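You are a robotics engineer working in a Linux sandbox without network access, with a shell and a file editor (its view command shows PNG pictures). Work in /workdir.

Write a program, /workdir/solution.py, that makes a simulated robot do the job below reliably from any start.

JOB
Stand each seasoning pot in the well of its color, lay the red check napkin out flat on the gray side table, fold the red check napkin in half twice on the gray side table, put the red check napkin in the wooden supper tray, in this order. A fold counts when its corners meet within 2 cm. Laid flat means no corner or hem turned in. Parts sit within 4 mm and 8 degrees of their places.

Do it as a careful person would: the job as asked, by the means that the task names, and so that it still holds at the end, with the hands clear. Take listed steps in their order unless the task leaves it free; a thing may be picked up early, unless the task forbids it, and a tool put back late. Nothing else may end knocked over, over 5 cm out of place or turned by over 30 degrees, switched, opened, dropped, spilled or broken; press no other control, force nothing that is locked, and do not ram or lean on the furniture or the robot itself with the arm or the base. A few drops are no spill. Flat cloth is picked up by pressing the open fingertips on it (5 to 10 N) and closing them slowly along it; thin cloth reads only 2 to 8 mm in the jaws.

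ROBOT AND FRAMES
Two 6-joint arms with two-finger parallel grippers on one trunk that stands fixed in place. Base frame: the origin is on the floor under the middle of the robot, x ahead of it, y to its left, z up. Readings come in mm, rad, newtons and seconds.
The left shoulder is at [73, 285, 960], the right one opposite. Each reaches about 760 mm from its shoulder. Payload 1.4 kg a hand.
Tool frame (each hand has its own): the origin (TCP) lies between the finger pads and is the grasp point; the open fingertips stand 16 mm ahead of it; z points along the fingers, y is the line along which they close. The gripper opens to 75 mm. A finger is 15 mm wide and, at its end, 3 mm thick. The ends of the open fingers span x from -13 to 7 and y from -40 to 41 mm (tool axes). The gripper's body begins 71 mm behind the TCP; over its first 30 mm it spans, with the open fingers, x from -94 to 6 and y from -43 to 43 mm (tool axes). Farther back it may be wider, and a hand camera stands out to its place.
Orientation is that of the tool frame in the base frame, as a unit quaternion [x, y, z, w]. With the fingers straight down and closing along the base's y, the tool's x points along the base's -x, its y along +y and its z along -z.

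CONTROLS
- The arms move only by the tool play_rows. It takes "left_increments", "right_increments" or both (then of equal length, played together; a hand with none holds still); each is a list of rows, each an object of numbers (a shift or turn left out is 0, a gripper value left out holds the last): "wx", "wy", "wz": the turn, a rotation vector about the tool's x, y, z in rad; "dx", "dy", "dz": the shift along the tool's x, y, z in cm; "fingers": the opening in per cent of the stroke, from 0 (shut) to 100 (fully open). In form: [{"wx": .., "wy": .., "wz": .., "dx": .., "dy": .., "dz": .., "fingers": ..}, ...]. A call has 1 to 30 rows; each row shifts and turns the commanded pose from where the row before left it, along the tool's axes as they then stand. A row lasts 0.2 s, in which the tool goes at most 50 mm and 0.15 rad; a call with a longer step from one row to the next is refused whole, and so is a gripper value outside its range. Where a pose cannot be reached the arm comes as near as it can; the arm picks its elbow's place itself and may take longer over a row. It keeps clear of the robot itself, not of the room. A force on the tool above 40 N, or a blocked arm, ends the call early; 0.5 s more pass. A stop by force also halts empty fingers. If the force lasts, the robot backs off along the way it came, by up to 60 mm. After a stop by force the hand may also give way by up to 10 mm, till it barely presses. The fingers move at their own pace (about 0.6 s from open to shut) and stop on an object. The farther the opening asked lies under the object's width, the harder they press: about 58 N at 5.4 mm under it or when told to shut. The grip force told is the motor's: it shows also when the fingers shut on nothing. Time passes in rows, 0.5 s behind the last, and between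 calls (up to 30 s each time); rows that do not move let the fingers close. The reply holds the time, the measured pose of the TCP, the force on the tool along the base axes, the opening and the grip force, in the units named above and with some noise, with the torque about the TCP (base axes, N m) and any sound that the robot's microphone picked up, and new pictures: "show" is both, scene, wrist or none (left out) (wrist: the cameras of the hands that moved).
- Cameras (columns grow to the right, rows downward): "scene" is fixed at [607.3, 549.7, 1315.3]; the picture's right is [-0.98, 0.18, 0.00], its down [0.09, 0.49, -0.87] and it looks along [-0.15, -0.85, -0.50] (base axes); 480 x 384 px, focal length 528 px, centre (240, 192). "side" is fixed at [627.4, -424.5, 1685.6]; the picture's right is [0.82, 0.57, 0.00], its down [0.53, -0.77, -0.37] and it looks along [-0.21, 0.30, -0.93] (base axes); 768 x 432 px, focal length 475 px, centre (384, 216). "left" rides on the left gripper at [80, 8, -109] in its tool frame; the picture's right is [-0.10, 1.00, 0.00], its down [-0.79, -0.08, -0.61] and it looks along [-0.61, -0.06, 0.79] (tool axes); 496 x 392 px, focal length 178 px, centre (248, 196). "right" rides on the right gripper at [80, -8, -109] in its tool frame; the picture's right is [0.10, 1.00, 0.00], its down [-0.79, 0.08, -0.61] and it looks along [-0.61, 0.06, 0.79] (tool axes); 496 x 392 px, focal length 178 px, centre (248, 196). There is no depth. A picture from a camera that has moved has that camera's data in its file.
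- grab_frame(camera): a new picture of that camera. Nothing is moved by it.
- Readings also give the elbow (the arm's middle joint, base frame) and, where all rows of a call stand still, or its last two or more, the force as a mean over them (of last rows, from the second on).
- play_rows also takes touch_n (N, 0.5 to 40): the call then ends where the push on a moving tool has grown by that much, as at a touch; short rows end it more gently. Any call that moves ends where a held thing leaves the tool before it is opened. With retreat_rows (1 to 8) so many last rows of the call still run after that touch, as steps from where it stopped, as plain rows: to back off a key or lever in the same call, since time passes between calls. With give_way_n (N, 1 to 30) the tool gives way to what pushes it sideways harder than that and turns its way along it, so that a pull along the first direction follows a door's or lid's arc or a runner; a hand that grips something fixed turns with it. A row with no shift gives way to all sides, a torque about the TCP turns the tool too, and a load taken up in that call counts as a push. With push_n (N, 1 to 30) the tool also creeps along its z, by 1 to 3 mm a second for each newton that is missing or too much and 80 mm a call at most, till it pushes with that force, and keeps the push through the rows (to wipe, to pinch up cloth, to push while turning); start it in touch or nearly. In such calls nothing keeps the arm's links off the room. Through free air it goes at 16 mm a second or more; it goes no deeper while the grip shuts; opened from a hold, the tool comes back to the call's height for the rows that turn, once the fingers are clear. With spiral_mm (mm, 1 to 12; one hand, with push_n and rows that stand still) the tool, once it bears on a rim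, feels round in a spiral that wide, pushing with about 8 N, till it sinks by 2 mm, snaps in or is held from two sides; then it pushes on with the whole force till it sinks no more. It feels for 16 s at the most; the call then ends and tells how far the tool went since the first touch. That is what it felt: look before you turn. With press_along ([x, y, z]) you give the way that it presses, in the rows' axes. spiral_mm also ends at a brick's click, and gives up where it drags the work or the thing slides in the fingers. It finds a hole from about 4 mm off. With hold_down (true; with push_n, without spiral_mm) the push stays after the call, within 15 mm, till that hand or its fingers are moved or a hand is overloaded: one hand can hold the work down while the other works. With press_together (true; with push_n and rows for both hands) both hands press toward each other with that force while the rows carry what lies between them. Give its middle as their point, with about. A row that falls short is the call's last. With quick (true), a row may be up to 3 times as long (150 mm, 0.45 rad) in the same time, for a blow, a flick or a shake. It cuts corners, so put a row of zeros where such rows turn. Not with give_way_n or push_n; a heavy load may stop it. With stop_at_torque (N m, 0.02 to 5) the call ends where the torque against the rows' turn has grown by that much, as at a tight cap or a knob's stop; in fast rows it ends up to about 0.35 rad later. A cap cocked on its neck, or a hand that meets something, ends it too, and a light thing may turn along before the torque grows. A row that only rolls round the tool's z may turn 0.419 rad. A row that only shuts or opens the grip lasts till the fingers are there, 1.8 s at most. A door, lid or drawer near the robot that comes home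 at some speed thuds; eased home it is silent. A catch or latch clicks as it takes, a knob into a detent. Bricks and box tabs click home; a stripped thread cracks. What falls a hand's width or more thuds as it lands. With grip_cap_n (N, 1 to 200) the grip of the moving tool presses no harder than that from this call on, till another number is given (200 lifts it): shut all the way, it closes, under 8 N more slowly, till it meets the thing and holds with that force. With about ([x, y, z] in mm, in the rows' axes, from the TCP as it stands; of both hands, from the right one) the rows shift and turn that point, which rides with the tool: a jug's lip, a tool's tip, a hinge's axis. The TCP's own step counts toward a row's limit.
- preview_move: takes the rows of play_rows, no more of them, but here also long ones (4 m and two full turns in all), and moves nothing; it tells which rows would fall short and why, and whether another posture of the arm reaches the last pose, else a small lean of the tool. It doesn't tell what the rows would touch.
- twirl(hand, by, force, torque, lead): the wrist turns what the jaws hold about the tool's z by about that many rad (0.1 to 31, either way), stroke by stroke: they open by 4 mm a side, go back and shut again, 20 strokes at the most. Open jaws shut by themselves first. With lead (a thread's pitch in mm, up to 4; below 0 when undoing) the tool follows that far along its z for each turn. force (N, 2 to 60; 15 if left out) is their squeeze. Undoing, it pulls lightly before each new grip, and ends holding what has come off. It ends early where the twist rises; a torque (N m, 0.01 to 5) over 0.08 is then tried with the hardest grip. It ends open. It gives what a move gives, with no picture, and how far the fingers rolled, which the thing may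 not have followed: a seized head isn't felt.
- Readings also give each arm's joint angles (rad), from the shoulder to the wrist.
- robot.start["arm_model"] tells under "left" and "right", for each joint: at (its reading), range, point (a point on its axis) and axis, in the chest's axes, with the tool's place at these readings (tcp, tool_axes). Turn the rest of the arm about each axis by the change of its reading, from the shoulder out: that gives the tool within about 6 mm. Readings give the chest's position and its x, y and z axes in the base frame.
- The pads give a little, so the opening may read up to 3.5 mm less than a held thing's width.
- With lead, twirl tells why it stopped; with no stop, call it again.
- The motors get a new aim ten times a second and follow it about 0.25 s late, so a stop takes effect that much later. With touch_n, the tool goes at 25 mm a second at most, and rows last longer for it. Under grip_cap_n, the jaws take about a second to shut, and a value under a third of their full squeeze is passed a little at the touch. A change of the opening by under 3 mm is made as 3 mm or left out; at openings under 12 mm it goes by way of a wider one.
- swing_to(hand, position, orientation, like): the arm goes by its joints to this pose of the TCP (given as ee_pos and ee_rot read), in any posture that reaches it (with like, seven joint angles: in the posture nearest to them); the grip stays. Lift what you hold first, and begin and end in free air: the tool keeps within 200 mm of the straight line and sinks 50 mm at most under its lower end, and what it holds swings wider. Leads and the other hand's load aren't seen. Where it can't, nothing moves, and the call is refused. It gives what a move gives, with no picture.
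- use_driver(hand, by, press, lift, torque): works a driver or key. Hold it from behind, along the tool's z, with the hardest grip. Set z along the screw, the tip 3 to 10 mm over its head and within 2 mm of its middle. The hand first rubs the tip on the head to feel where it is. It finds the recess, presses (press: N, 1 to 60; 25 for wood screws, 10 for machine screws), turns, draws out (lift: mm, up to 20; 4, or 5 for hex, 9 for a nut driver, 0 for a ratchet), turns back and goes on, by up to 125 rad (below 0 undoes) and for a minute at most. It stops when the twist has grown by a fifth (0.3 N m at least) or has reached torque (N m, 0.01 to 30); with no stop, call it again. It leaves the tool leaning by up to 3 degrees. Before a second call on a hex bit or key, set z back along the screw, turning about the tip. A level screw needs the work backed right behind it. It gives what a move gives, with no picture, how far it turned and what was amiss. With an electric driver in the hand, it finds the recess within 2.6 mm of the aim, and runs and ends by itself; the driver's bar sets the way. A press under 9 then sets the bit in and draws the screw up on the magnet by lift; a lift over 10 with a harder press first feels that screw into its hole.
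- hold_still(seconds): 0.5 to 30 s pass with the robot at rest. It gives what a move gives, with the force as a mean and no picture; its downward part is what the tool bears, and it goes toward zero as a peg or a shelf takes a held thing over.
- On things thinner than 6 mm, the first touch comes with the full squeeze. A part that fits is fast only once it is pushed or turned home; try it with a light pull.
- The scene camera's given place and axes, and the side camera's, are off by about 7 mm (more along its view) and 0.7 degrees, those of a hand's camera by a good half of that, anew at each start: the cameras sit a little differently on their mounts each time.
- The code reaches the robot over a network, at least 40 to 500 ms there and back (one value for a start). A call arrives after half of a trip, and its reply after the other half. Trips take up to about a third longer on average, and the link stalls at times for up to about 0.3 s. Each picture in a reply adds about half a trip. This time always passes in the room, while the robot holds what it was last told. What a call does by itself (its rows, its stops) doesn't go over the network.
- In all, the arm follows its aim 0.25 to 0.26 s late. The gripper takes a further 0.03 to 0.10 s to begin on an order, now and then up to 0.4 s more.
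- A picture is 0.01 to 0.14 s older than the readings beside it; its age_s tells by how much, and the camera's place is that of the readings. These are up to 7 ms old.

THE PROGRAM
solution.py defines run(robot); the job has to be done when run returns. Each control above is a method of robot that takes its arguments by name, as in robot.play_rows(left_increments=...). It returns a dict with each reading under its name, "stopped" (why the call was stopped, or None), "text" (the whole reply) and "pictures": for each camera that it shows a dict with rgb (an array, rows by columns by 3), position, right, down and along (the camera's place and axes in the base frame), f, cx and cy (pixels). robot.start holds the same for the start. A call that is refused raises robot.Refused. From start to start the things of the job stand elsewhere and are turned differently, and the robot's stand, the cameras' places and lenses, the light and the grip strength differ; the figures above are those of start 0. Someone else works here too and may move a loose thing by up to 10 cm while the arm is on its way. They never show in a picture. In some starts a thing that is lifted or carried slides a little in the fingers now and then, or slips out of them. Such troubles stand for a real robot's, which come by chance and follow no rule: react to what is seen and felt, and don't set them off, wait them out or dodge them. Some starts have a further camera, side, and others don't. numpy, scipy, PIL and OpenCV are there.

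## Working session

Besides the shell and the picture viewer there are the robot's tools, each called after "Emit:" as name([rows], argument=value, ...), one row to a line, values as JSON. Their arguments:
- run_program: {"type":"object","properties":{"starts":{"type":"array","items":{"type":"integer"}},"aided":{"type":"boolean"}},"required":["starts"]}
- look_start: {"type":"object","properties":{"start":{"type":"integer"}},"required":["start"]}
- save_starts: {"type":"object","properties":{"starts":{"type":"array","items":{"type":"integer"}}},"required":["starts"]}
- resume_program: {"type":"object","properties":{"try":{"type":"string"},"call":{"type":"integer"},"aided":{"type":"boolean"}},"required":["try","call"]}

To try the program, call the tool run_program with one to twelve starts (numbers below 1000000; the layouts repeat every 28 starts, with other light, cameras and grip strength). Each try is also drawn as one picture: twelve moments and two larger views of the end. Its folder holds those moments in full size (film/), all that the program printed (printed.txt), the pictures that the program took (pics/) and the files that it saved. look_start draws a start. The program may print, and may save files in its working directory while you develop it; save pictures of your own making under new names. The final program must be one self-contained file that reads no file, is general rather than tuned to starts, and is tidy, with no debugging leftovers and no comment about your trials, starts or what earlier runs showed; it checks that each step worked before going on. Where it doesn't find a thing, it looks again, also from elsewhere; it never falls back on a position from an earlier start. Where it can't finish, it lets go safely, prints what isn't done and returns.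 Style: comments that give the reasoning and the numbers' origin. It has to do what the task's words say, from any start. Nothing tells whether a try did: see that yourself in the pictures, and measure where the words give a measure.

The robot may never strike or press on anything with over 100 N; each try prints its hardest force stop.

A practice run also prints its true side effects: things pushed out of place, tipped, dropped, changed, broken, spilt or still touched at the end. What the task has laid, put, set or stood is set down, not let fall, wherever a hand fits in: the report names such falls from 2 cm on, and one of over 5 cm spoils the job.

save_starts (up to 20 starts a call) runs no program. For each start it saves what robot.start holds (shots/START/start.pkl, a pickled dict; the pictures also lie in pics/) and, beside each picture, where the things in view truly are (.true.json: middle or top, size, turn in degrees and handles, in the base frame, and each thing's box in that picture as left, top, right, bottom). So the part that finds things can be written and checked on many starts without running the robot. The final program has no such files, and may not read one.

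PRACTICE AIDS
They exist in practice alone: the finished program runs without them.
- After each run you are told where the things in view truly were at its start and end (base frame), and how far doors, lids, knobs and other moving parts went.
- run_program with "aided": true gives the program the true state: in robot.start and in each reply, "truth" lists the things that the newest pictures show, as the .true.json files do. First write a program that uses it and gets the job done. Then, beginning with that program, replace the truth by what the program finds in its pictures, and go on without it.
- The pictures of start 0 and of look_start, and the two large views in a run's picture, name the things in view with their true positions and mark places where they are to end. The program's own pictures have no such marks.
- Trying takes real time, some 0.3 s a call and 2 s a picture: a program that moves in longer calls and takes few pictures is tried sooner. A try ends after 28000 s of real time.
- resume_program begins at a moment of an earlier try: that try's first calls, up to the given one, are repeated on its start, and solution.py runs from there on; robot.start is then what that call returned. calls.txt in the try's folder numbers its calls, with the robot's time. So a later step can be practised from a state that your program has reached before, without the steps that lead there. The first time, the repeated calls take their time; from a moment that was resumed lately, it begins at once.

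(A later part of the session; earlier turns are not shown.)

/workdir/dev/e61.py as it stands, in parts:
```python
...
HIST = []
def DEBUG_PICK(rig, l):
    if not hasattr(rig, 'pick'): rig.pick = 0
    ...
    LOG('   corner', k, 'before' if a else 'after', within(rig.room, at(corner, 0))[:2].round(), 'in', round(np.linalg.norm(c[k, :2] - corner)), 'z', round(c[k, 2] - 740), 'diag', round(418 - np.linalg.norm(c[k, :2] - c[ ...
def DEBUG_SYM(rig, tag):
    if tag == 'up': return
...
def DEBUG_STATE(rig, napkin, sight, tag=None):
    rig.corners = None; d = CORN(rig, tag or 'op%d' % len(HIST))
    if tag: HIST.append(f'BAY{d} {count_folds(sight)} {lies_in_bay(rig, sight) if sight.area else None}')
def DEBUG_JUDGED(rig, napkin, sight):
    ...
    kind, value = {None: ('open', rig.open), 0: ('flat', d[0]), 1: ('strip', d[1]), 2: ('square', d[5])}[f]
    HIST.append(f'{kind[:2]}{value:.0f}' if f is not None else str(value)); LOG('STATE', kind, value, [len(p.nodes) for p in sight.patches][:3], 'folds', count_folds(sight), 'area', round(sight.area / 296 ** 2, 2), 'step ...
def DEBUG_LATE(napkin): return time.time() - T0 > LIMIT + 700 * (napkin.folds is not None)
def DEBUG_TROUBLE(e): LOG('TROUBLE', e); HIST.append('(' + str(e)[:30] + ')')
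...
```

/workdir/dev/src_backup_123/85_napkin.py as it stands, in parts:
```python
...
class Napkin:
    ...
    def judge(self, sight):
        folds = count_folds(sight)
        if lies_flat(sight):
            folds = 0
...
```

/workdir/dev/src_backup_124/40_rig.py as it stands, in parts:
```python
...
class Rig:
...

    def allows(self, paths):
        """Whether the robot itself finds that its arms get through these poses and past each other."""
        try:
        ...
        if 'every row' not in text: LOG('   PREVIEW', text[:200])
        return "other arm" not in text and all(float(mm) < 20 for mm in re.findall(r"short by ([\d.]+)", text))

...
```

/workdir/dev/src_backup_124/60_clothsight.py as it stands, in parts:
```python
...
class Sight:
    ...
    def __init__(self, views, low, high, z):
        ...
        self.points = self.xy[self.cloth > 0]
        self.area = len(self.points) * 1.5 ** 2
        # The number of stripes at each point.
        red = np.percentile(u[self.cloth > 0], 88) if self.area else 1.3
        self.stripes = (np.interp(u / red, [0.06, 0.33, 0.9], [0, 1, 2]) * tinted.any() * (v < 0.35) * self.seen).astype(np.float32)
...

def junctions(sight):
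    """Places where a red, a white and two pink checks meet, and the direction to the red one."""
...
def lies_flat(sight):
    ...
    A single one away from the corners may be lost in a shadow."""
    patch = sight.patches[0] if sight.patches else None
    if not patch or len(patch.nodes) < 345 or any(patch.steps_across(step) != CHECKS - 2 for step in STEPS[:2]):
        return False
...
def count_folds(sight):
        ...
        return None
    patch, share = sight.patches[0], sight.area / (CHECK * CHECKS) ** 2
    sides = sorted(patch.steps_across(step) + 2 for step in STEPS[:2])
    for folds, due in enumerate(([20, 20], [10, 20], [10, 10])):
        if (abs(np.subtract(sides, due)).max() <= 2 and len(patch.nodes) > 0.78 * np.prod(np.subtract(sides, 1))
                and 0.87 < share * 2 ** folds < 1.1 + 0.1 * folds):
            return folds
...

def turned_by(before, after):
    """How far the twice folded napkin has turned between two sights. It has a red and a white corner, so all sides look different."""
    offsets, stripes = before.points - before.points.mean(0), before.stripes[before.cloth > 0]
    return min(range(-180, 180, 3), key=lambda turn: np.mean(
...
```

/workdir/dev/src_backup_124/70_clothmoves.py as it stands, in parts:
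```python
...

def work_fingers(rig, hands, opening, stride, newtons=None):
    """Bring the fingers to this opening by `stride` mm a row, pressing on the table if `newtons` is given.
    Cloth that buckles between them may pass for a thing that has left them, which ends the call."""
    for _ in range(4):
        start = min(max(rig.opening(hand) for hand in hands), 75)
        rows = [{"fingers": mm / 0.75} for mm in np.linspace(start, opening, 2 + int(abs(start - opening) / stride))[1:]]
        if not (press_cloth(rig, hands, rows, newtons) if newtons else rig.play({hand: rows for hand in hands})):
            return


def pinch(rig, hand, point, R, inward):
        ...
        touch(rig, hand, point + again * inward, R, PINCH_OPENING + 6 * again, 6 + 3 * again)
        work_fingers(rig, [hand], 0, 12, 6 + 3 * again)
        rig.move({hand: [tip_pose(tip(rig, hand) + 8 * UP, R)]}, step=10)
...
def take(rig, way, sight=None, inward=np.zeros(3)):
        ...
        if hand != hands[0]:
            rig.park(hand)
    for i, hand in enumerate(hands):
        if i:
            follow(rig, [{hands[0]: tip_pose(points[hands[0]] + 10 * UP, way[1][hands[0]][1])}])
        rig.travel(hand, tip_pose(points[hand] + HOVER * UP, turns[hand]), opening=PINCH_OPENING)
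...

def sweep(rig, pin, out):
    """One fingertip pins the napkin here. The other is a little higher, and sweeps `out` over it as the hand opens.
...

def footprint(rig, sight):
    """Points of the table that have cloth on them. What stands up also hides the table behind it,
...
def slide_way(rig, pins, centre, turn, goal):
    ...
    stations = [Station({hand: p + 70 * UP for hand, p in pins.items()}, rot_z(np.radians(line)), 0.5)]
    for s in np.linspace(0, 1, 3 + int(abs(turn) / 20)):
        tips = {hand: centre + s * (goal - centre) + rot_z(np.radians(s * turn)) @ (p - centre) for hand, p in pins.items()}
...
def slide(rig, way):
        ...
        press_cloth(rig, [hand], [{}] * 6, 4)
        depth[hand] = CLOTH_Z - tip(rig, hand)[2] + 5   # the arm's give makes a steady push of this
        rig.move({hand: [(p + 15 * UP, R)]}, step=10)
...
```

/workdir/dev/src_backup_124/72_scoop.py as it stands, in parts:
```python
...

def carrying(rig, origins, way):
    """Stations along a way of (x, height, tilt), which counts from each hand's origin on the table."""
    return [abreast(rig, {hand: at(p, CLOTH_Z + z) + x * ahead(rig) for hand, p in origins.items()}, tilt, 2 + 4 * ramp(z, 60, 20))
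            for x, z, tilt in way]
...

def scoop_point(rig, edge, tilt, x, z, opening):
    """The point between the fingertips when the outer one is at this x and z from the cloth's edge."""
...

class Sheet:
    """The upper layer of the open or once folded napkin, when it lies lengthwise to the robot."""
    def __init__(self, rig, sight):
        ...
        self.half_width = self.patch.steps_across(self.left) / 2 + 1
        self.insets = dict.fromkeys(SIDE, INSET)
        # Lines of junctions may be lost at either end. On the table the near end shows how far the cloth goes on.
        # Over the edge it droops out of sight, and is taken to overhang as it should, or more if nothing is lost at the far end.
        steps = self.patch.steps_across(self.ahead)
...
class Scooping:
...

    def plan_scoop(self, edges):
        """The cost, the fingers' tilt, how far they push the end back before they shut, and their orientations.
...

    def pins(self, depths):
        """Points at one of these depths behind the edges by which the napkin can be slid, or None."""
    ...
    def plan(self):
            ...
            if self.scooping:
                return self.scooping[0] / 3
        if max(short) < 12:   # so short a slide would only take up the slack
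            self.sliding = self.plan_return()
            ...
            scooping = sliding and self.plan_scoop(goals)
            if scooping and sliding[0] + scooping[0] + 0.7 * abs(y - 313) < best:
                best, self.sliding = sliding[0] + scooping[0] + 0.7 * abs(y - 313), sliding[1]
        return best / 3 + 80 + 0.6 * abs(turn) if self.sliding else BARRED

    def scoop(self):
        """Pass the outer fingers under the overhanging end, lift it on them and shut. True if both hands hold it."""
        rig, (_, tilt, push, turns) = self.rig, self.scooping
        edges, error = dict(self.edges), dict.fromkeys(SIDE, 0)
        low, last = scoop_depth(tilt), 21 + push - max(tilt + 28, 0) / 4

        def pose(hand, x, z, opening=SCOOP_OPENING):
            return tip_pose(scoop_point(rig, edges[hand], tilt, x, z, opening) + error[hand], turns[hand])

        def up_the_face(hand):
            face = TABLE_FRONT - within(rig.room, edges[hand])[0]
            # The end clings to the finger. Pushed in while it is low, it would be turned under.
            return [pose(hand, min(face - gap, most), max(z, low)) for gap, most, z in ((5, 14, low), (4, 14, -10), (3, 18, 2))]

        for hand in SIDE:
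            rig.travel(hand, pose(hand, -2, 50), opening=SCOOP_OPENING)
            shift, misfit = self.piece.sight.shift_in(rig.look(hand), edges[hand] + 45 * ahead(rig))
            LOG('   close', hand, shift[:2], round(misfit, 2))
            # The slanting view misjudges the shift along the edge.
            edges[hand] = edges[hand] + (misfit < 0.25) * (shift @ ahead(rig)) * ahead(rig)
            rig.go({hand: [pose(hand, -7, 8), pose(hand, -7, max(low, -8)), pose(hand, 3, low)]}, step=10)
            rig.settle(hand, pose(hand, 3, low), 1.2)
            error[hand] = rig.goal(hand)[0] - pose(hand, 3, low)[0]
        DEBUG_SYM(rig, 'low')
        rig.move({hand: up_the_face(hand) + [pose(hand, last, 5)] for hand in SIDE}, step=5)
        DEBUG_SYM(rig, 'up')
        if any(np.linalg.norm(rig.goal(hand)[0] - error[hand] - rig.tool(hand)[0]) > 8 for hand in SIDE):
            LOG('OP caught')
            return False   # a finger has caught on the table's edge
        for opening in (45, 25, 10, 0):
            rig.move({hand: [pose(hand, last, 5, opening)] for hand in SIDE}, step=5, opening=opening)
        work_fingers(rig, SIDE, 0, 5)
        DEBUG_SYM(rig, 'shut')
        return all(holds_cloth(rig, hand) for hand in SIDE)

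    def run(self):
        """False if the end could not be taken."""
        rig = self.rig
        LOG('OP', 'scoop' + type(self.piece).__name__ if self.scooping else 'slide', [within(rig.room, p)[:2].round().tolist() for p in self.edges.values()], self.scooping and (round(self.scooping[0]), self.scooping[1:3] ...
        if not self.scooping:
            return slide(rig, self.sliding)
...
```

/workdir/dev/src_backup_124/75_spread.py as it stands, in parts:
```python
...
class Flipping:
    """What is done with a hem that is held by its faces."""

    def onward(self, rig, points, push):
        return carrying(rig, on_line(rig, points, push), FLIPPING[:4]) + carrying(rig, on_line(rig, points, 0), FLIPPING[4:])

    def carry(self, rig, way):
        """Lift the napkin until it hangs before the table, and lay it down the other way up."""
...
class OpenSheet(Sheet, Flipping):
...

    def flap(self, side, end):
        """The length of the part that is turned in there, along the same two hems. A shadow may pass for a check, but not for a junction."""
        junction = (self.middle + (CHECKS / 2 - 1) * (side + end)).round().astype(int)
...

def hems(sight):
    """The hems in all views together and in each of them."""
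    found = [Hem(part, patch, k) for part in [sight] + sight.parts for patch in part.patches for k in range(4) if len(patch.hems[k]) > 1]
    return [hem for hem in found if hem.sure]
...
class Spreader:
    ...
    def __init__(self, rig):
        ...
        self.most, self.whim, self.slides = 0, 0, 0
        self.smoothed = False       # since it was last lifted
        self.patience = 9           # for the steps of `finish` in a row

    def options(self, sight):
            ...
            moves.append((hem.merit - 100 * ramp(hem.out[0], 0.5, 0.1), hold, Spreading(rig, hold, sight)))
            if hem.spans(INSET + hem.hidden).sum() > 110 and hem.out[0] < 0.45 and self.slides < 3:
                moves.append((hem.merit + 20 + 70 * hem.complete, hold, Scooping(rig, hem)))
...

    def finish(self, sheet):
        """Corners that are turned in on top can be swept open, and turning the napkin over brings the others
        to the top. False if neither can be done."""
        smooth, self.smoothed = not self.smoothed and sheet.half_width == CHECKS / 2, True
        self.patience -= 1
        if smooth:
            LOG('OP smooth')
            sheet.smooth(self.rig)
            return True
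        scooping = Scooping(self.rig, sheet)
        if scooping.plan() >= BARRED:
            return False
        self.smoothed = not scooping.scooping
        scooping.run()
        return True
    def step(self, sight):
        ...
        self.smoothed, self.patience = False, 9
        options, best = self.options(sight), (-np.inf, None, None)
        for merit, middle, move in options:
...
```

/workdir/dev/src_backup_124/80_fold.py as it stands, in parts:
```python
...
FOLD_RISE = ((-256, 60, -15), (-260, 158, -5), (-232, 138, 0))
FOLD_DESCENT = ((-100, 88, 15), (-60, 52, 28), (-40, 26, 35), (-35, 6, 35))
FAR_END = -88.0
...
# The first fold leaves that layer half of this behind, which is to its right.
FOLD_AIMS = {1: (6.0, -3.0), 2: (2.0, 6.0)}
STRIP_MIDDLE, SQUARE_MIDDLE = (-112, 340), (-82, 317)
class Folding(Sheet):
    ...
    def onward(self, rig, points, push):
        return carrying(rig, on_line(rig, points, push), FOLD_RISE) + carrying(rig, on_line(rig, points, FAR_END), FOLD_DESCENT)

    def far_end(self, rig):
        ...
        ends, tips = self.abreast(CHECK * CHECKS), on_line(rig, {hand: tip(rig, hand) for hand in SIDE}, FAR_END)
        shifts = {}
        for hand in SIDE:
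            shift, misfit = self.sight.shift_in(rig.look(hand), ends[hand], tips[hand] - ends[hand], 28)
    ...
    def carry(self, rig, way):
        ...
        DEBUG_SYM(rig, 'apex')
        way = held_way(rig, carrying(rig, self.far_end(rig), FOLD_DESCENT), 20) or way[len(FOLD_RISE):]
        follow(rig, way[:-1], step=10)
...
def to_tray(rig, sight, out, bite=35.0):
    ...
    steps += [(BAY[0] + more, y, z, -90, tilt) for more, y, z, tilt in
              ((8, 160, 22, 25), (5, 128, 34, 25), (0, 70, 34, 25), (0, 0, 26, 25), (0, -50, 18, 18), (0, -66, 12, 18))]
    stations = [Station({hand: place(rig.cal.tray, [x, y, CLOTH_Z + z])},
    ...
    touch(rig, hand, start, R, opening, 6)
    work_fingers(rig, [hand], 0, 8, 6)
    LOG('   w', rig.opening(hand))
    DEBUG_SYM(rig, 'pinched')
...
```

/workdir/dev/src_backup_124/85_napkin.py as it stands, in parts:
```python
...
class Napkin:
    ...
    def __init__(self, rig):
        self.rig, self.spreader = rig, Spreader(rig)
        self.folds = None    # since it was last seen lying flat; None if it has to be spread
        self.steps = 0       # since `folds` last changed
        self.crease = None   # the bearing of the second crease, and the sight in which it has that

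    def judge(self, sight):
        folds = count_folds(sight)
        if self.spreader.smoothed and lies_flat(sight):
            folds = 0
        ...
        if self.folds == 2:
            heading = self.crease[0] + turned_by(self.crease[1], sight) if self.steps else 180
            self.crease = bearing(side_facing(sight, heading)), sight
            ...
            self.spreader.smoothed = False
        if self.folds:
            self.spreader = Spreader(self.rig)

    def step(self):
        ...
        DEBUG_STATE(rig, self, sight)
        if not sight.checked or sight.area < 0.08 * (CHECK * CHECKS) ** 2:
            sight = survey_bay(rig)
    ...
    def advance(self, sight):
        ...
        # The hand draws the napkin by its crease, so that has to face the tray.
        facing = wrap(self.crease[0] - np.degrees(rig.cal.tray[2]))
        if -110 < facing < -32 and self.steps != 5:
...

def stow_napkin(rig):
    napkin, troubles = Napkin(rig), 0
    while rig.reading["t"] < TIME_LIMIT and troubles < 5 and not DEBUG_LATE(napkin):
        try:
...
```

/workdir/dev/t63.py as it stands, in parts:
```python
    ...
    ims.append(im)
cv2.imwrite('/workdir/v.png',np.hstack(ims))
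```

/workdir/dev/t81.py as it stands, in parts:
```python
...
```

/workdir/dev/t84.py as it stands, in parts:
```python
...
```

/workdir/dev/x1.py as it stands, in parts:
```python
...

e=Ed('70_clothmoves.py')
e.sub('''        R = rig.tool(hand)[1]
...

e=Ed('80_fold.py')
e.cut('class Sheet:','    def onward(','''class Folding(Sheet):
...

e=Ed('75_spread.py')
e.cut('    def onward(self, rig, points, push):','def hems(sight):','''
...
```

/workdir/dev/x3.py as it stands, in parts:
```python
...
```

```bash
cd /workdir/dev; cat > ed125.py <<'EOF'
from ed import Ed
e = Ed('40_rig.py')
e.sub('''    def allows(self, paths):
        """Whether the robot itself finds that its arms get through these poses and past each other."""''',
'''    def allows(self, paths, most=20):
        """Whether the robot itself finds that its arms get past each other, and within `most` mm of these poses."""''')
e.sub('all(float(mm) < 20 for mm', 'all(float(mm) < most for mm')

e = Ed('60_clothsight.py')
e.cut('\n\ndef turned_by', None, '')
e.sub('''def junctions(sight):''', '''def align(views, low, high, z):
    """Shift each view so that flat cloth in it goes on from the view before it. A step of 5 mm would break the checks."""
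    for before, view in zip(views, views[1:]):
        a, b = Sight([before], low, high, z), Sight([view], low, high, z)
        shared = a.xy[a.cloth * b.cloth > 0]
        if len(shared) > 3000:
            seam = shared[np.argsort(abs(np.linalg.norm(a.plane.lean(shared), axis=1) - np.linalg.norm(b.plane.lean(shared), axis=1)))[:1500]]
            shift, misfit = a.shift_in(view, at(seam.mean(0), z), most=10)
            LOG('   align', shift[:2], round(misfit, 2))
            if misfit < 0.1:
                view.camera = (view.camera[0] - shift,) + view.camera[1:]


def junctions(sight):''')

e = Ed('70_clothmoves.py')
e.cut('def sweep(rig', 'def footprint')
e.sub('''    for s in np.linspace(0, 1, 3 + int(abs(turn) / 20)):''', '''    for s in np.linspace(0, 1, 5 + int(abs(turn) / 30)):''')
e.sub('''depth[hand] = CLOTH_Z - tip(rig, hand)[2] + 5   #''', '''depth[hand] = max(CLOTH_Z - tip(rig, hand)[2] + 5, 6.5)   #''')
e.sub('''def work_fingers(rig, hands, opening, stride, newtons=None):
    """Bring the fingers to this opening by `stride` mm a row, pressing on the table if `newtons` is given.
    Cloth that buckles between them may pass for a thing that has left them, which ends the call."""
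    for _ in range(4):
        start = min(max(rig.opening(hand) for hand in hands), 75)
        rows = [{"fingers": mm / 0.75} for mm in np.linspace(start, opening, 2 + int(abs(start - opening) / stride))[1:]]
        if not (press_cloth(rig, hands, rows, newtons) if newtons else rig.play({hand: rows for hand in hands})):
            return
''', '''def shut(rig, hands, stride, newtons=None, still=0):
    """Shut the fingers by `stride` mm a row, pressing on the table if `newtons` is given. With `still`, the finger on that
    side of the tool's y stays in its place. Cloth that buckles may pass for a thing that has left them, which ends the call."""
    for _ in range(4):
        start = min(max(rig.opening(hand) for hand in hands), 75)
        count = 1 + int(start / stride)
        rows = [{"fingers": mm / 0.75, "dy": still * start / count / 20} for mm in np.linspace(start, 0, count + 1)[1:]]
        if not (press_cloth(rig, hands, rows, newtons) if newtons else rig.play({hand: rows for hand in hands})):
            return
''')
e.sub('work_fingers(rig, [hand], 0, 12, 6 + 3 * again)', 'shut(rig, [hand], 12, 6 + 3 * again)')

e = Ed('72_scoop.py')
e.sub('''def carrying(rig, origins, way):
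    """Stations along a way of (x, height, tilt), which counts from each hand's origin on the table."""
    return [abreast(rig, {hand: at(p, CLOTH_Z + z) + x * ahead(rig) for hand, p in origins.items()}, tilt, 2 + 4 * ramp(z, 60, 20))''',
'''def carrying(rig, origins, way, care=4):
    """Stations along a way of (x, height, tilt), which counts from each hand's origin on the table. The tilt matters most down there."""
    return [abreast(rig, {hand: at(p, CLOTH_Z + z) + x * ahead(rig) for hand, p in origins.items()}, tilt, 2 + care * ramp(z, 60, 20))''')
e.cut('def scoop_point', 'class Sheet', '''def comb_out(rig):
    """Let go of a hem that stands up in the fingers. They comb it forward as they leave, or it might fall back."""
    rig.grip({hand: 14 for hand in SIDE})
    for far in (36, 26, 16):
        poses = {hand: (rig.goal(hand)[0] + far * ahead(rig) + 8 * UP, rig.goal(hand)[1]) for hand in SIDE}
        if all(rig.slack(hand, pose) > 0.02 and rig.clearance(hand, pose, 14) > 2 for hand, pose in poses.items()):
            follow(rig, [poses], step=7)
            break
    LOG('   combed', far)
    withdraw(rig, SIDE, 65)


class Scoop:
    """A way of getting under these edges: with the fingers at this tilt, which `push` the end back before they shut."""

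    def __init__(self, rig, edges, tilt, push, onward):
        self.rig, self.edges, self.tilt, self.push = rig, edges, tilt, push
        # The outer fingertip goes under the drooping end, as far as the inner one can stay over the table.
        self.low = -min(30, 0.88 * SCOOP_OPENING * np.sin(np.radians(-tilt)))
        self.last = 21 + push - max(tilt + 28, 0) / 4
        ends = [abreast(rig, {hand: self.point(hand, *end) for hand in SIDE}, tilt, 3000) for end in ((-4, self.low), (17 + push, 3, 0))]
        self.cost, self.way = plan_way(rig, ends + onward(rig, edges, push), 40) or (BARRED, None)

    def point(self, hand, x, z, opening=SCOOP_OPENING):
        """The point between the fingertips when the outer one is at this x and z from the cloth's edge."""
        tilt = np.radians(-self.tilt)
        return self.edges[hand] + rot_z(self.rig.room[2]) @ [x + opening / 2 * np.cos(tilt), 0, z + opening / 2 * np.sin(tilt)]

    def pose(self, hand, *place):
        return tip_pose(self.point(hand, *place), self.way[0][hand][1])

    def descent(self, hand):
        return [self.pose(hand, *place) for place in ((-5, 30), (-7, 8), (-7, max(self.low, -8)), (3, self.low))]

    def ascent(self, hand, face):
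        """Up the table's `face`, and only then in. The end clings to the finger, and would be turned under if that came in low."""
        return [self.pose(hand, min(face - gap, most), max(z, self.low))
                for gap, most, z in ((5, 14, self.low), (4, 14, -10), (3, 18, 2))] + [self.pose(hand, self.last, 5)]


''')
e.cut('    def plan_scoop', '    def pins', '''    def plan_scoop(self, edges, ask=False):
        """The steepest scoop that has room, or None. From close by, the robot can be asked about its trunk."""
        rig = self.rig
        for tilt, push in ((-36, 0), (-28, 0), (-25, 0), (-21, 0), (-21, 10), (-15, 12), (-12, 20), (-5, 20)):
            if min(p[0] for p in edges.values()) > NEAREST_EDGE - 2 * tilt - 14 - 8 * ask:
                scoop = Scoop(rig, edges, tilt, push, self.piece.onward)
                if scoop.cost < 500 and (not ask or rig.allows({hand: scoop.descent(hand) for hand in SIDE}, 1.5)):
                    scoop.cost += 3 * (max(tilt + 28, 0) + push)
                    return scoop
        return None

''')
e.sub('return self.scooping[0] / 3', 'return self.scooping.cost / 3')
e.sub('if max(short) < 12:   # so short', 'if min(short) < 12:   # so short')
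e.sub('''            if scooping and sliding[0] + scooping[0] + 0.7 * abs(y - 313) < best:
                best, self.sliding = sliding[0] + scooping[0] + 0.7 * abs(y - 313), sliding[1]''',
'''            cost = sliding[0] + scooping.cost + 0.7 * abs(y - 313) if scooping else BARRED
            if cost < best:
                best, self.sliding = cost, sliding[1]''')
e.cut('    def scoop(self):', None, '''    def scoop(self):
        """Pass the outer fingers under the overhanging end, lift it on them and shut. True if both hands hold it."""
        rig, edges, error = self.rig, {}, {}
        for hand, edge in self.edges.items():
            rig.travel(hand, self.scooping.pose(hand, -2, 50), opening=SCOOP_OPENING)
            shift, misfit = self.piece.sight.shift_in(rig.look(hand), edge + 45 * ahead(rig))
            LOG('   close', hand, shift[:2], round(misfit, 2))
            # The slanting view misjudges the shift along the edge.
            edges[hand] = edge + (misfit < 0.25) * (shift @ ahead(rig)) * ahead(rig)
        scoop = self.scooping = self.plan_scoop(edges, ask=True)
        if not scoop:
            LOG('OP noroom')
            return False
        LOG('   tilt', scoop.tilt, scoop.push, round(scoop.cost))
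        rig.go({hand: scoop.descent(hand) for hand in SIDE}, step=10)
        for hand in SIDE:
            rig.settle(hand, scoop.descent(hand)[-1], 1.2)
            error[hand] = rig.goal(hand)[0] - scoop.descent(hand)[-1][0]
        DEBUG_SYM(rig, 'low')
        # What the close look found is the hand's own error, and holds for the table's edge as well.
        rig.move({hand: [(p + error[hand], R) for p, R in scoop.ascent(hand, TABLE_FRONT - within(rig.room, edge)[0])]
                  for hand, edge in self.edges.items()}, step=5)
        if any(np.linalg.norm(rig.goal(hand)[0] - error[hand] - rig.tool(hand)[0]) > 8 for hand in SIDE):
            LOG('OP caught')
            return False   # a finger has caught on the table's edge
        for opening in (45, 25, 10, 0):
            poses = {hand: scoop.pose(hand, scoop.last, 5, opening) for hand in SIDE}
            rig.move({hand: [(p + error[hand], R)] for hand, (p, R) in poses.items()}, step=5, opening=opening)
        shut(rig, SIDE, 5)
        DEBUG_SYM(rig, 'shut')
        return all(holds_cloth(rig, hand) for hand in SIDE) and rig.opening("left") > self.piece.thickness

    def run(self):
        """False if the end could not be taken."""
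        rig = self.rig
        LOG('OP', 'scoop' + type(self.piece).__name__ if self.scooping else 'slide', [within(rig.room, p)[:2].round().tolist() for p in self.edges.values()], self.scooping and (round(self.scooping.cost), (self.scooping.tilt, self.scooping.push), [ANGLES(R) for p, R in self.scooping.way[0].values()]))
        if not self.scooping:
            return slide(rig, self.sliding)
        way = self.scoop() and held_way(rig, self.piece.onward(rig, {hand: tip(rig, hand) for hand in SIDE}, self.scooping.push), 20)
        if not way:
            LOG('OP undo')
            let_go(rig, SIDE, max(30, rig.opening("left")))
            rig.park_both()
            way = self.plan_return()
            if way:
                slide(rig, way)
            return False
        self.piece.carry(rig, way)
        comb_out(rig)
        return True
''')
e.sub('''        self.insets = dict.fromkeys(SIDE, INSET)
''', '''        self.insets = dict.fromkeys(SIDE, INSET)
        self.thickness = 0.4 if self.half_width > 7 else 1.95   # what the left hand has to read: one layer is up to 1.9, two are more
''')

e = Ed('75_spread.py')
e.sub('''        rig.park(hand)
    return Sight(views, place(rig.room, [-310, 100, 0]), place(rig.room, [WALLS[0], 522, 0]), CLOTH_Z - 1)''',
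'''        rig.park(hand)
    region = place(rig.room, [-310, 100, 0]), place(rig.room, [WALLS[0], 522, 0]), CLOTH_Z - 1
    align([view for view in views if view.name == "right"], *region)
    return Sight(views, *region)''')
e.sub('''    """What is done with a hem that is held by its faces."""
''', '''    """What is done with a hem that is held by its faces."""
    thickness = 0.4
''')
e.cut('''
    def flap(self, side, end):''', '''

def hems(sight):''')
e.sub('''        self.smoothed = False       # since it was last lifted
''', '')
e.sub('''if hem.spans(INSET + hem.hidden).sum() > 110 and hem.out[0] < 0.45 and self.slides < 3:''',
'''# A heap that is slid to the table's edge may topple over it.
            if hem.spans(INSET + hem.hidden).sum() > 110 and hem.out[0] < 0.45 and self.slides < 3 and sight.share > 0.7:''')
e.cut('    def finish(self, sheet):', '        options, best = self.options', '''    def finish(self, sheet):
        """Turning the napkin over by its hem shakes out corners that are turned in. False if that cannot be done."""
        self.patience -= 1
        scooping = Scooping(self.rig, sheet)
        if scooping.plan() >= BARRED:
            return False
        self.patience -= not scooping.run()
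        return True

    def step(self, sight):
        if count_folds(sight) == 0 and self.patience > 0 and self.finish(OpenSheet(self.rig, sight)):
            return
        self.patience = 9
''')
e = Ed('60_clothsight.py')
e.sub('''        self.area = len(self.points) * 1.5 ** 2
''', '''        self.share = len(self.points) * (1.5 / CHECK / CHECKS) ** 2   # of the open napkin's area
''')
e.sub('if self.area else 1.3', 'if self.share else 1.3')
e.sub('''    patch, share = sight.patches[0], sight.area / (CHECK * CHECKS) ** 2
''', '''    patch = sight.patches[0]
''')
e.sub('0.87 < share * 2', '0.87 < sight.share * 2')

e = Ed('80_fold.py')
e.sub('FOLD_DESCENT = ((-100, 88, 15), (-60, 52, 28), (-40, 26, 35), (-35, 6, 35))', 'FOLD_DESCENT = ((-100, 88, 15), (-60, 52, 28), (-40, 26, 38), (-35, 6, 40))')
e.sub('FOLD_AIMS = {1: (6.0, -3.0), 2: (2.0, 6.0)}', 'FOLD_AIMS = {1: (3.0, -1.0), 2: (-5.0, 4.0)}')
e.sub('carrying(rig, on_line(rig, points, FAR_END), FOLD_DESCENT)', 'carrying(rig, on_line(rig, points, FAR_END), FOLD_DESCENT, 18)')
e.sub('carrying(rig, self.far_end(rig), FOLD_DESCENT)', 'carrying(rig, self.far_end(rig), FOLD_DESCENT, 18)')
e.cut('''        shifts = {}
''', '    def carry(self', '''        number, shifts = 1 if self.half_width > 7 else 2, {}
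        for hand in SIDE if number == 1 else ["left"]:   # the second fold has all corners on the left
            shift, misfit = self.sight.shift_in(rig.look(hand), ends[hand], tips[hand] - ends[hand], 28)
            LOG('   far', hand, within(rig.room, ends[hand] + shift), misfit)
            if misfit < 0.2:
                shifts[hand] = shift
        ends = {hand: within(rig.room, end + shifts.get(hand, shifts.get(OTHER[hand], tips[hand] - end))) for hand, end in ends.items()}
        # The hands keep their distance, and take up the slack of 3 per cent that a hem has on the table.
        apart = {hand: sign * 1.03 * span(rig) / 2 for hand, sign in SIDE.items()}
        middle = np.mean([ends[hand][1] - apart[hand] for hand in shifts or SIDE])
        return {hand: place(rig.room, at(FOLD_AIMS[number], 0) + [ends[hand][0], middle + apart[hand], CLOTH_Z]) for hand in SIDE}

''')
e.sub('''    work_fingers(rig, [hand], 0, 8, 6)
''', '''    shut(rig, [hand], 8, 6, still=-np.sign(R[:, 1] @ out))   # the inner finger would draw the top layer along
''')
e.sub('((8, 160, 22, 25), (5, 128, 34, 25), (0, 70, 34, 25), (0, 0, 26, 25), (0, -50, 18, 18), (0, -66, 12, 18))', '((8, 165, 26, 25), (5, 135, 43, 25), (0, 70, 43, 25), (0, 0, 30, 25), (0, -45, 18, 18), (0, -56, 12, 18))')

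e = Ed('85_napkin.py')
e.sub('''        self.crease = None   # the bearing of the second crease, and the sight in which it has that''', '''        self.crease = None   # the bearing that the second crease should have''')
e.sub('if self.spreader.smoothed and lies_flat(sight):', 'if lies_flat(sight):')
e.cut('''            heading = self.crease[0]''', '''        if self.folds:
''', '''            self.crease = bearing(side_facing(sight, self.crease if self.steps else 180))
''')
e.sub('sight.area < 0.08 * (CHECK * CHECKS) ** 2', 'sight.share < 0.08')
e.cut('        facing = wrap(', '\n\ndef stow_napkin', '''        facing = wrap(self.crease - np.degrees(rig.cal.tray[2]))
        if -110 < facing < -32 and self.steps != 5:
            return to_tray(rig, sight, towards(self.crease))
        self.crease += 0.65 * wrap(-45 - facing)   # it follows the hand by 40 to 90 per cent
        return turn_square(rig, sight, wrap(-45 - facing))
''')
EOF
python3 ed125.py; cd ..; sed -i 's/sight.area \/ 296 \*\* 2/sight.share/; s/if sight.area else/if sight.share else/; s/napkin.crease and round(napkin.crease\[0\])/napkin.crease and round(napkin.crease)/' dev/e61.py; python3 - <<'EOF'
s=open('/workdir/dev/e61.py').read(); i=s.index('def DEBUG_PICK'); j=s.index('def DEBUG_SYM'); open('/workdir/dev/e61.py','w').write(s[:i]+s[j:])
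EOF
grep -n "area\|work_fingers\|smooth" src/*.py; cat dev/lib.py
```

```text
src/60_clothsight.py:32:        self.share = len(self.points) * (1.5 / CHECK / CHECKS) ** 2   # of the open napkin's area
src/60_clothsight.py:215:    """How often the napkin is folded in half, as its upper layer and its area tell; None if it lies in any other way.
src/70_clothmoves.py:34:    both fingertips, or sideways for smoothing, which takes the one that goes ahead."""
src/72_scoop.py:5:# can be taken by its faces, and stays as smooth as it was.
src/75_spread.py:226:            # One hand smooths its corner while the other one holds the hem.
import glob,pickle,sys,json
sys.path.insert(0,'/workdir/dev')
for _f in sorted(glob.glob('/workdir/src/[0-8]*.py')): exec(compile(open(_f).read(),_f,'exec'))
np.set_printoptions(precision=2,suppress=True,linewidth=170)
from mont import mont
def truth_of(i):
    th={}
    for f in glob.glob(f'/workdir/shots/{i}/pics/*.true.json'):
        for t in json.load(open(f))['things']: th[t['name']+('_top' if 'top' in t else '')]=t
    return th
def load_view(f):
    d=pickle.load(open(f,'rb'));v=View(d['name'],d['picture'],d['reading']);v.camera=d['camera'];v.d=d;v.file=f
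    if v.name in SIDE: v.tool=d['tool'];v.hide_hand(v.tool,v.opening)
    v.truth={t['name']:t for t in d['truth'] or [] if 'centre' in t}
    return v
def bgr(im): return np.clip(im[...,::-1],0,255).astype(np.uint8)
def ortho(v,x0,x1,y0,y1,res=1.,z=742):
    X,Y=np.meshgrid(np.arange(x1,x0,-res),np.arange(y1,y0,-res),indexing='ij')
    im=bgr(sample(v.image,v.project(np.stack([X,Y,0*X+z],-1)))*1.3).copy()
    for x in range(int(x0)//50*50+50,int(x1),50):
        for y in range(int(y0)//50*50+50,int(y1),50): cv2.circle(im,(int((y1-y)/res),int((x1-x)/res)),1,(255,255,0),-1)
        cv2.putText(im,str(x),(0,int((x1-x)/res)),0,.35,(255,255,0))
    for y in range(int(y0)//50*50+50,int(y1),50): cv2.putText(im,str(y),(int((y1-y)/res)-10,im.shape[0]-3),0,.35,(255,255,0))
    n=v.truth.get('red check napkin')
    if n:
        for i,c in enumerate(n['own_corners']):
            c=v.on_plane(v.project(np.array(c,float)),z);cv2.putText(im,str(i),(int((y1-c[1])/res)+3,int((x1-c[0])/res)),0,.4,(0,255,0));cv2.circle(im,(int((y1-c[1])/res),int((x1-c[0])/res)),2,(0,255,0),-1)
    return im
class FakeRobot:
    def __init__(s, fixed):
        s.start={'pictures':{n:None for n in fixed},'t':1}
        for h in SIDE:
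            p,R=np.array([215.,320*SIDE[h],1000]),aim(0,5)
            s.start.update({h+'_ee_pos':p,h+'_ee_rot':Rotation.from_matrix(R).as_quat(),h+'_joint angles':np.insert(inverse(h,p,R),2,0),h+'_gripper_width':75.})
def fake_rig(start,tray=None):
    state,cov,fixed=pickle.load(open(f'/workdir/cache/{start}.pkl','rb'))
    rig=Rig(FakeRobot(fixed));rig.cal.state,rig.cal.cov=state,cov
    if tray is not None: rig.cal.state[:3]=tray
    rig.room=rig.cal.tray.copy();rig.pots={c:well_top(rig,c) for c in COLOURS};return rig
def LOG(*a): pass
class KinRobot(FakeRobot):
    """kinematic stand-in, to catch slips of the pen; pictures: a flat image warped from a Sight"""
    Refused=RuntimeError
    def __init__(s,fixed,S=None):
        super().__init__(fixed);s.r=dict(s.start,stopped=None,text='',t=0);s.S=S;s.n=0
        for h in SIDE: s.r[h+'_ft_force']=[0,0,0];s.r[h+'_moment']=[0,0,0]
    def play_rows(s,**k):
        s.r=dict(s.r);s.n+=1
        for h in SIDE:
            rows=k.get(h+'_increments')
            if not rows: continue
            assert 1<=len(rows)<=30
            p,R=read_pose(s.r,h)
            for row in rows:
                d=np.array([10*row.get(a,0) for a in ('dx','dy','dz')]);w=[row.get(a,0) for a in ('wx','wy','wz')]
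                assert np.linalg.norm(d)<=(150 if k.get("quick") else 50) and np.linalg.norm(w)<=.15,row
                json.dumps(row)
                p=p+R@d;R=R@rot(w)
                if 'fingers' in row: assert 0<=row['fingers']<=100;s.r[h+'_gripper_width']=max(row['fingers']*.75,1.5)
            q=inverse(h,p,R)
            s.r.update({h+'_ee_pos':p,h+'_ee_rot':Rotation.from_matrix(R).as_quat()})
            if q is not None: s.r[h+'_joint angles']=np.insert(q,2,0)
        return s.r
    def preview_move(s,**k):
        assert all(len(r)<=30 for r in k.values());json.dumps(k);return {'text':'every row is in reach'}
    def grab_frame(s,camera):
        p,R=read_pose(s.r,camera if camera in SIDE else 'right');g=-SIDE.get(camera,-1)
        A=R@np.array([[.1*g,1,0],[-.79,.08*g,-.61],[-.61,.06*g,.79]]).T
        pic=dict(rgb=np.full((392,496,3),120,np.uint8),position=p+R@[80,-8*g,-109],right=A[:,0],down=A[:,1],along=A[:,2],f=178,cx=248,cy=196)
        if s.S is not None and camera in SIDE:
            v=View(camera,pic,s.r);s.rig.cal.pose_view(v)
            im=s.S.read(s.S.rgb,v.on_plane(np.stack(np.meshgrid(np.arange(496)+.5,np.arange(392)+.5),-1),742));pic['rgb']=np.where(im>0,im,120).clip(0,255).astype(np.uint8)
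        return {'pictures':{camera:pic}}
def kin_rig(start,S=None):
    rig=fake_rig(start,None if S is None else S.tray);rig.robot=KinRobot(rig.fixed,S);rig.robot.rig=rig;return rig
def ANGLES(R):
    d = R @ [0, 1, 0]; return int(round(np.degrees(np.arctan2(-d[0], d[1])))), int(round(np.degrees(np.arccos(-R[2, 2])))), int(round(np.degrees(np.arcsin(R[2,1]))))
def DEBUG_LOOK(*a): pass
def DEBUG_HOVER(*a): pass
def DEBUG_SYM(*a): pass
def hangs_even(rig): return True
def DEBUG_PICK(rig, l): return l[0]
def DEBUG_CORNER(*a): pass
```

```bash
cd /workdir/dev; cat t85.py; cat > t92.py <<'EOF'
from sights import *
ims=[]
for w in sys.argv[2:]:
  r,op=w.split(':')
  for tag,S,nn in list(surveys([r],op+'$'))[:1]:
    c=np.array(nn['own_corners'],float)+[3,-2,0]
    m=S.points.mean(0);h=float(sys.argv[1]);res=h/225
    X,Y=np.meshgrid(np.arange(m[0]+h,m[0]-h,-res)[:450],np.arange(m[1]+h,m[1]-h,-res)[:450],indexing='ij')
    im=bgr(S.read(S.rgb,np.stack([X,Y],-1))*1.25).copy()
    px=lambda p:(int((m[1]+h-p[1])/res),int((m[0]+h-p[0])/res))
    for p,_ in S.patches[0].nodes.values(): cv2.circle(im,px(p),1,(255,0,0),-1)
    for i,p in enumerate(c): cv2.circle(im,px(p),2,(0,255,0),-1);cv2.putText(im,'%d'%(p[2]-740),(px(p)[0]+3,px(p)[1]),0,.4,(0,160,0))
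    cv2.putText(im,tag,(3,12),0,.45,(0,255,255));ims.append(im)
while len(ims)%3: ims.append(0*ims[0])
cv2.imwrite('/workdir/v.png',np.vstack([np.hstack(ims[i:i+3]) for i in range(0,len(ims),3)]))
EOF
python3 t92.py 110 124_start153:op21 124_start154:op15 124_start156:op10 124_start158:op24 124_start159:op23 124_start161:op13
```

```text
# t85.py run start:op ... : orthophoto of these states (right hand views only) with true corners
from lib import *
import re
ims=[];lab=[];res=1/float(sys.argv[2])
for a in sys.argv[3:]:
    run,s,op=([sys.argv[1]]+a.split(':'))[-3:];d=f'/workdir/runs/{run}_start{s}'
    l=[l for l in open(d+'/log.txt') if l.startswith(f'NAP op{op} ')][0];n=int(l.split()[3])
    vs=[load_view(g) for k in range(n-2,n+1) for g in glob.glob(f'{d}/views/{k:03d}_r*.pkl')]
    t=vs[0].d['tray']
    X,Y=np.meshgrid(np.arange(t[0]+130,t[0]-295,-res),np.arange(t[1]+510,t[1]+120,-res),indexing='ij');Q=np.stack([X,Y,0*X+742],-1)
    w=np.array([(sample(v.free,v.project(Q))>.99)*(unit(v.camera[0]-Q)[...,2]+.01)/np.linalg.norm(v.camera[0]-Q,axis=2) for v in vs])
    I=np.array([sample(v.image,v.project(Q)) for v in vs]);im=np.take_along_axis(I,w.argmax(0)[None,...,None],0)[0]
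    im=bgr(im*200/np.percentile(im[...,0],97)).copy()
    nn=vs[-1].truth.get('red check napkin')
    for i,c in enumerate(nn['own_corners'] if nn else []):
        u,v=int((t[1]+510-c[1])/res),int((t[0]+130-c[0]-3)/res);cv2.circle(im,(u,v),2,(0,255,0),-1);cv2.putText(im,f'{i}:{c[2]-740:.0f}',(u+3,v),0,.4,(0,255,0))
    ims.append(im);lab.append(a)
mont(ims,cols=int(1700/ims[0].shape[1]),labels=lab)
```

View /workdir/v.png

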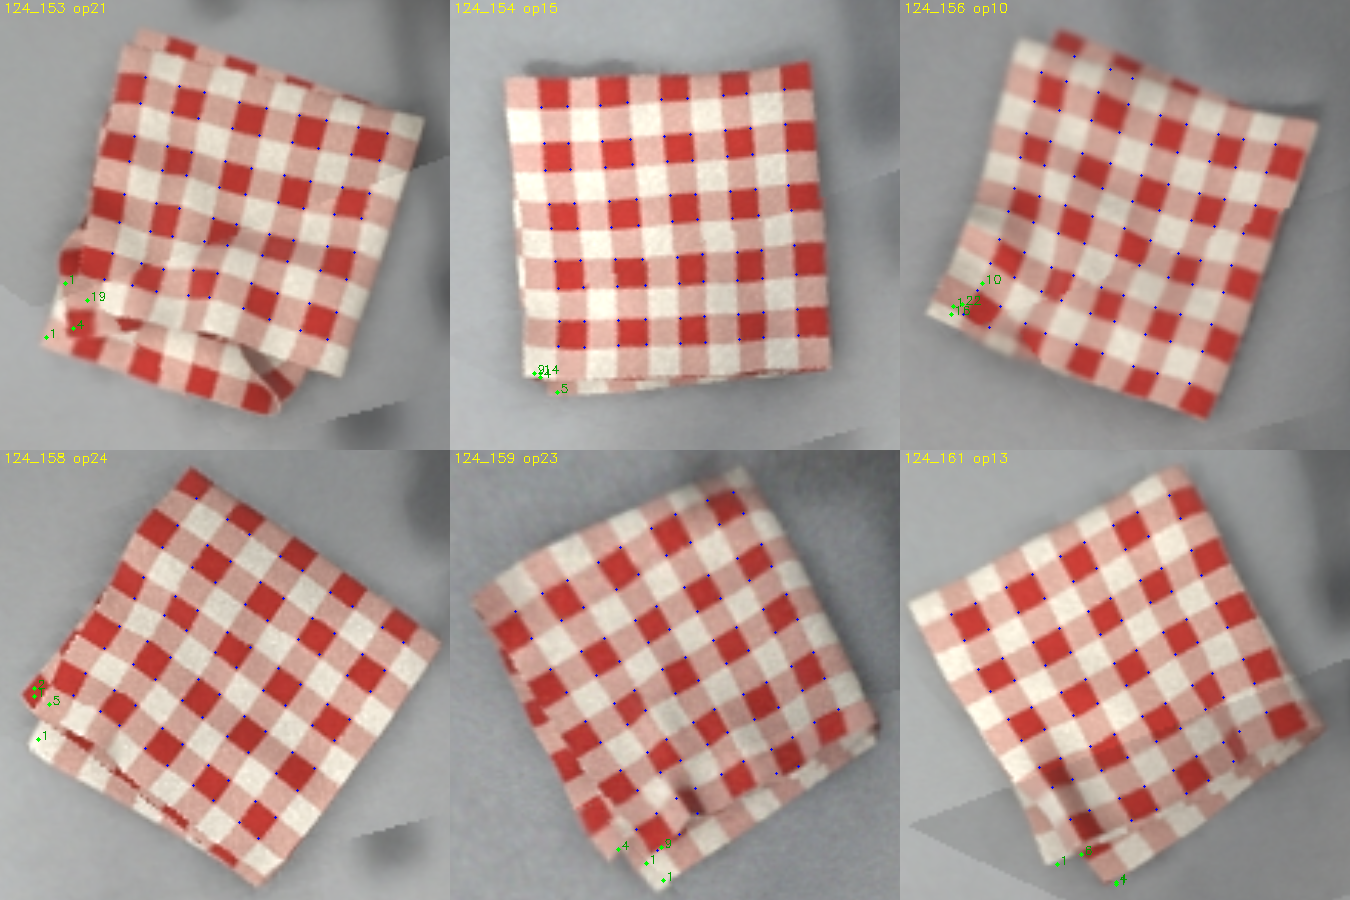

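```bash
cd /workdir/dev; python3 - <<'EOF'
from ed import Ed
e = Ed('85_napkin.py')
e.sub('''            folds = None
        self.steps =''', '''            folds = None
        elif folds > self.folds and DEBUG_GAP(self.rig, folds):
            folds = None
        self.steps =''')
e.sub('''        if self.folds:
            self.spreader = Spreader(self.rig)
''', '''        if count_folds(sight) and self.steps == 0:
            self.spreader = Spreader(self.rig)
''')
s=open('e61.py').read()
s=s.replace("def DEBUG_LATE", '''def DEBUG_GAP(rig, folds):
    c = rig.corners; d = np.sort(np.linalg.norm(c[:, None] - c[None], axis=2)[np.triu_indices(4, 1)])
    gap = d[1] if folds == 1 else d[5]; redo = gap > ((18, 22)[folds - 1] if time.time() - T0 < 1500 else 35)
    LOG('GAP', folds, round(gap), redo)
    if redo: HIST.append(f'X{folds}:{gap:.0f}')
    return redo
def DEBUG_LATE''')
open('e61.py','w').write(s)
open('t81.py','w').write('''from sights import *
import lib,time
lib.DEBUG_STATE=lib.DEBUG_JUDGED=lib.DEBUG_GAP=lambda *a:0
lib.LOG=lambda *a: print(*a) if a[0].startswith(('OP','   tilt','   align','   far','   errors','   combed')) else 0
for w in sys.argv[1:]:
  r,op,f=w.split(':')
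  for tag,S,nn in list(surveys([r],op+'$'))[:1]:
    rig=kin_rig(int(r.split('start')[1]),S); print('==',tag,nn['lies_open'],rig.room[:2].round());t=time.time()
    N=Napkin(rig); N.folds=eval(f); N.crease=-50; N.steps=1
    lib.survey_cloth=lambda rig:S
    try: N.step()
    except Trouble as e: print('TROUBLE',e)
    print(round(time.time()-t,1),'s')
''')
EOF
cat ../src/85_napkin.py | sed -n 1,40p; python3 t81.py 124_start154:op10:0 124_start154:op13:1 124_start154:op15:2 124_start156:op5:0 124_start156:op8:1 124_start154:op7:None 124_start154:op14:None 124_start154:op11:None 124_start158:op19:0
```

```text
# ------------------------------------------------------------------- the job
PATIENCE = 8        # steps without a new fold after which the napkin is spread afresh; a failed one counts twice
TIME_LIMIT = 5000   # s


class Napkin:
    """The napkin's way from the heap into the tray. Each step begins with a new look, which also checks the step before."""

    def __init__(self, rig):
        self.rig, self.spreader = rig, Spreader(rig)
        self.folds = None    # since it was last seen lying flat; None if it has to be spread
        self.steps = 0       # since `folds` last changed
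        self.crease = None   # the bearing that the second crease should have

    def judge(self, sight):
        folds = count_folds(sight)
        if lies_flat(sight):
            folds = 0
        elif self.folds is None or folds not in (self.folds, self.folds + 1):
            folds = None
        elif folds > self.folds and DEBUG_GAP(self.rig, folds):
            folds = None
        self.steps = self.steps + 1 if folds == self.folds else 0
        self.folds = folds if self.steps < PATIENCE else None
        if self.folds == 2:
            self.crease = bearing(side_facing(sight, self.crease if self.steps else 180))
        if count_folds(sight) and self.steps == 0:
            self.spreader = Spreader(self.rig)

    def step(self):
        """True once it lies folded in the tray."""
        rig = self.rig
        sight = survey_cloth(rig)
        DEBUG_STATE(rig, self, sight)
        if not sight.checked or sight.share < 0.08:
            sight = survey_bay(rig)
            DEBUG_STATE(rig, self, sight, 'bay')
            if self.folds == 2 and lies_in_bay(rig, sight):
== 124_154 op10 1.0 [ 532. -432.]
OP scoopFolding [[-273.0, 445.0], [-274.0, 197.0]] (45, (-28, 0), [(-90, 39, 28), (90, 28, -28)])
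   tilt -28 0 45
   far left [-67.2  445.43 743.  ] 0.21709296589028104
   far right [-66.2  196.86 743.  ] 0.24627624529027134
   errors {'left': array([-0.,  0., -0.]), 'right': array([ 0.03,  0.01, -0.01])} [(-84, 30, -26), (86, 27, 25)]
   combed 36
3.4 s
== 124_154 op13 0.5 [ 532. -432.]
OP scoopFolding [[-277.0, 390.0], [-273.0, 290.0]] (66, (-25, 0), [(-90, 43, 25), (90, 43, -25)])
   tilt -25 0 66
OP undo
3.5 s
== 124_154 op15 0.26 [ 532. -432.]
OP tray -92.64213278595282 236.47747456144828 -85.64832001966063 (8, [(4, 12, 0), (4, 17, 12), (45, 37, 25), (20, 32, 25), (0, 28, 25), (0, 28, 25), (0, 32, 25), (0, 32, 25), (-5, 19, 4), (-5, 19, 4)])
0.4 s
== 124_156 op5 0.98 [ 582. -380.]
OP scoopFolding [[-274.0, 435.0], [-277.0, 190.0]] (57, (-36, 0), [(-90, 41, 36), (90, 36, -36)])
   tilt -36 0 57
   far left [-62.29 429.92 743.  ] 0.17501954644801512
   far right [-70.02 177.91 743.  ] 0.2715890649017668
   errors {'left': array([-0.,  0., -0.]), 'right': array([-0.02, -0.  ,  0.  ])} [(-90, 34, -14), (94, 28, 12)]
   combed 16
3.2 s
== 124_156 op8 0.49 [ 582. -380.]
OP scoopFolding [[-276.0, 391.0], [-273.0, 289.0]] (60, (-36, 0), [(-90, 49, 36), (90, 49, -36)])
   tilt -36 0 60
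OP undo
2.7 s
== 124_154 op7 0.96 [ 532. -432.]
OP scoopOpenSheet [[-273.0, 434.0], [-273.0, 192.0]] (62, (-28, 0), [(-90, 44, 28), (90, 28, -28)])
   tilt -28 0 62
   combed 16
1.9 s
== 124_154 op14 0.26 [ 532. -432.]
OP hem -3 258 313 [[-97.0, 327.0], [-104.0, 425.0]]
3.3 s
== 124_154 op11 0.51 [ 532. -432.]
OP wide -2 576 313 [[-95.0, 224.0], [-91.0, 409.0]]
3.8 s
== 124_158 op19 0.98 [ 532. -482.]
OP scoopFolding [[-274.0, 438.0], [-270.0, 188.0]] (53, (-28, 0), [(-90, 44, 28), (-90, 39, 28)])
   tilt -28 0 53
   far left [-66.4  438.45 743.  ] 0.2539677276687395
   far right [-62.5  187.56 743.  ] 0.1754622691362712
   errors {'left': array([ 0., -0.,  0.]), 'right': array([-0.,  0.,  0.])} [(-80, 19, -11), (-89, 25, -25)]
   combed 16
3.1 s
```

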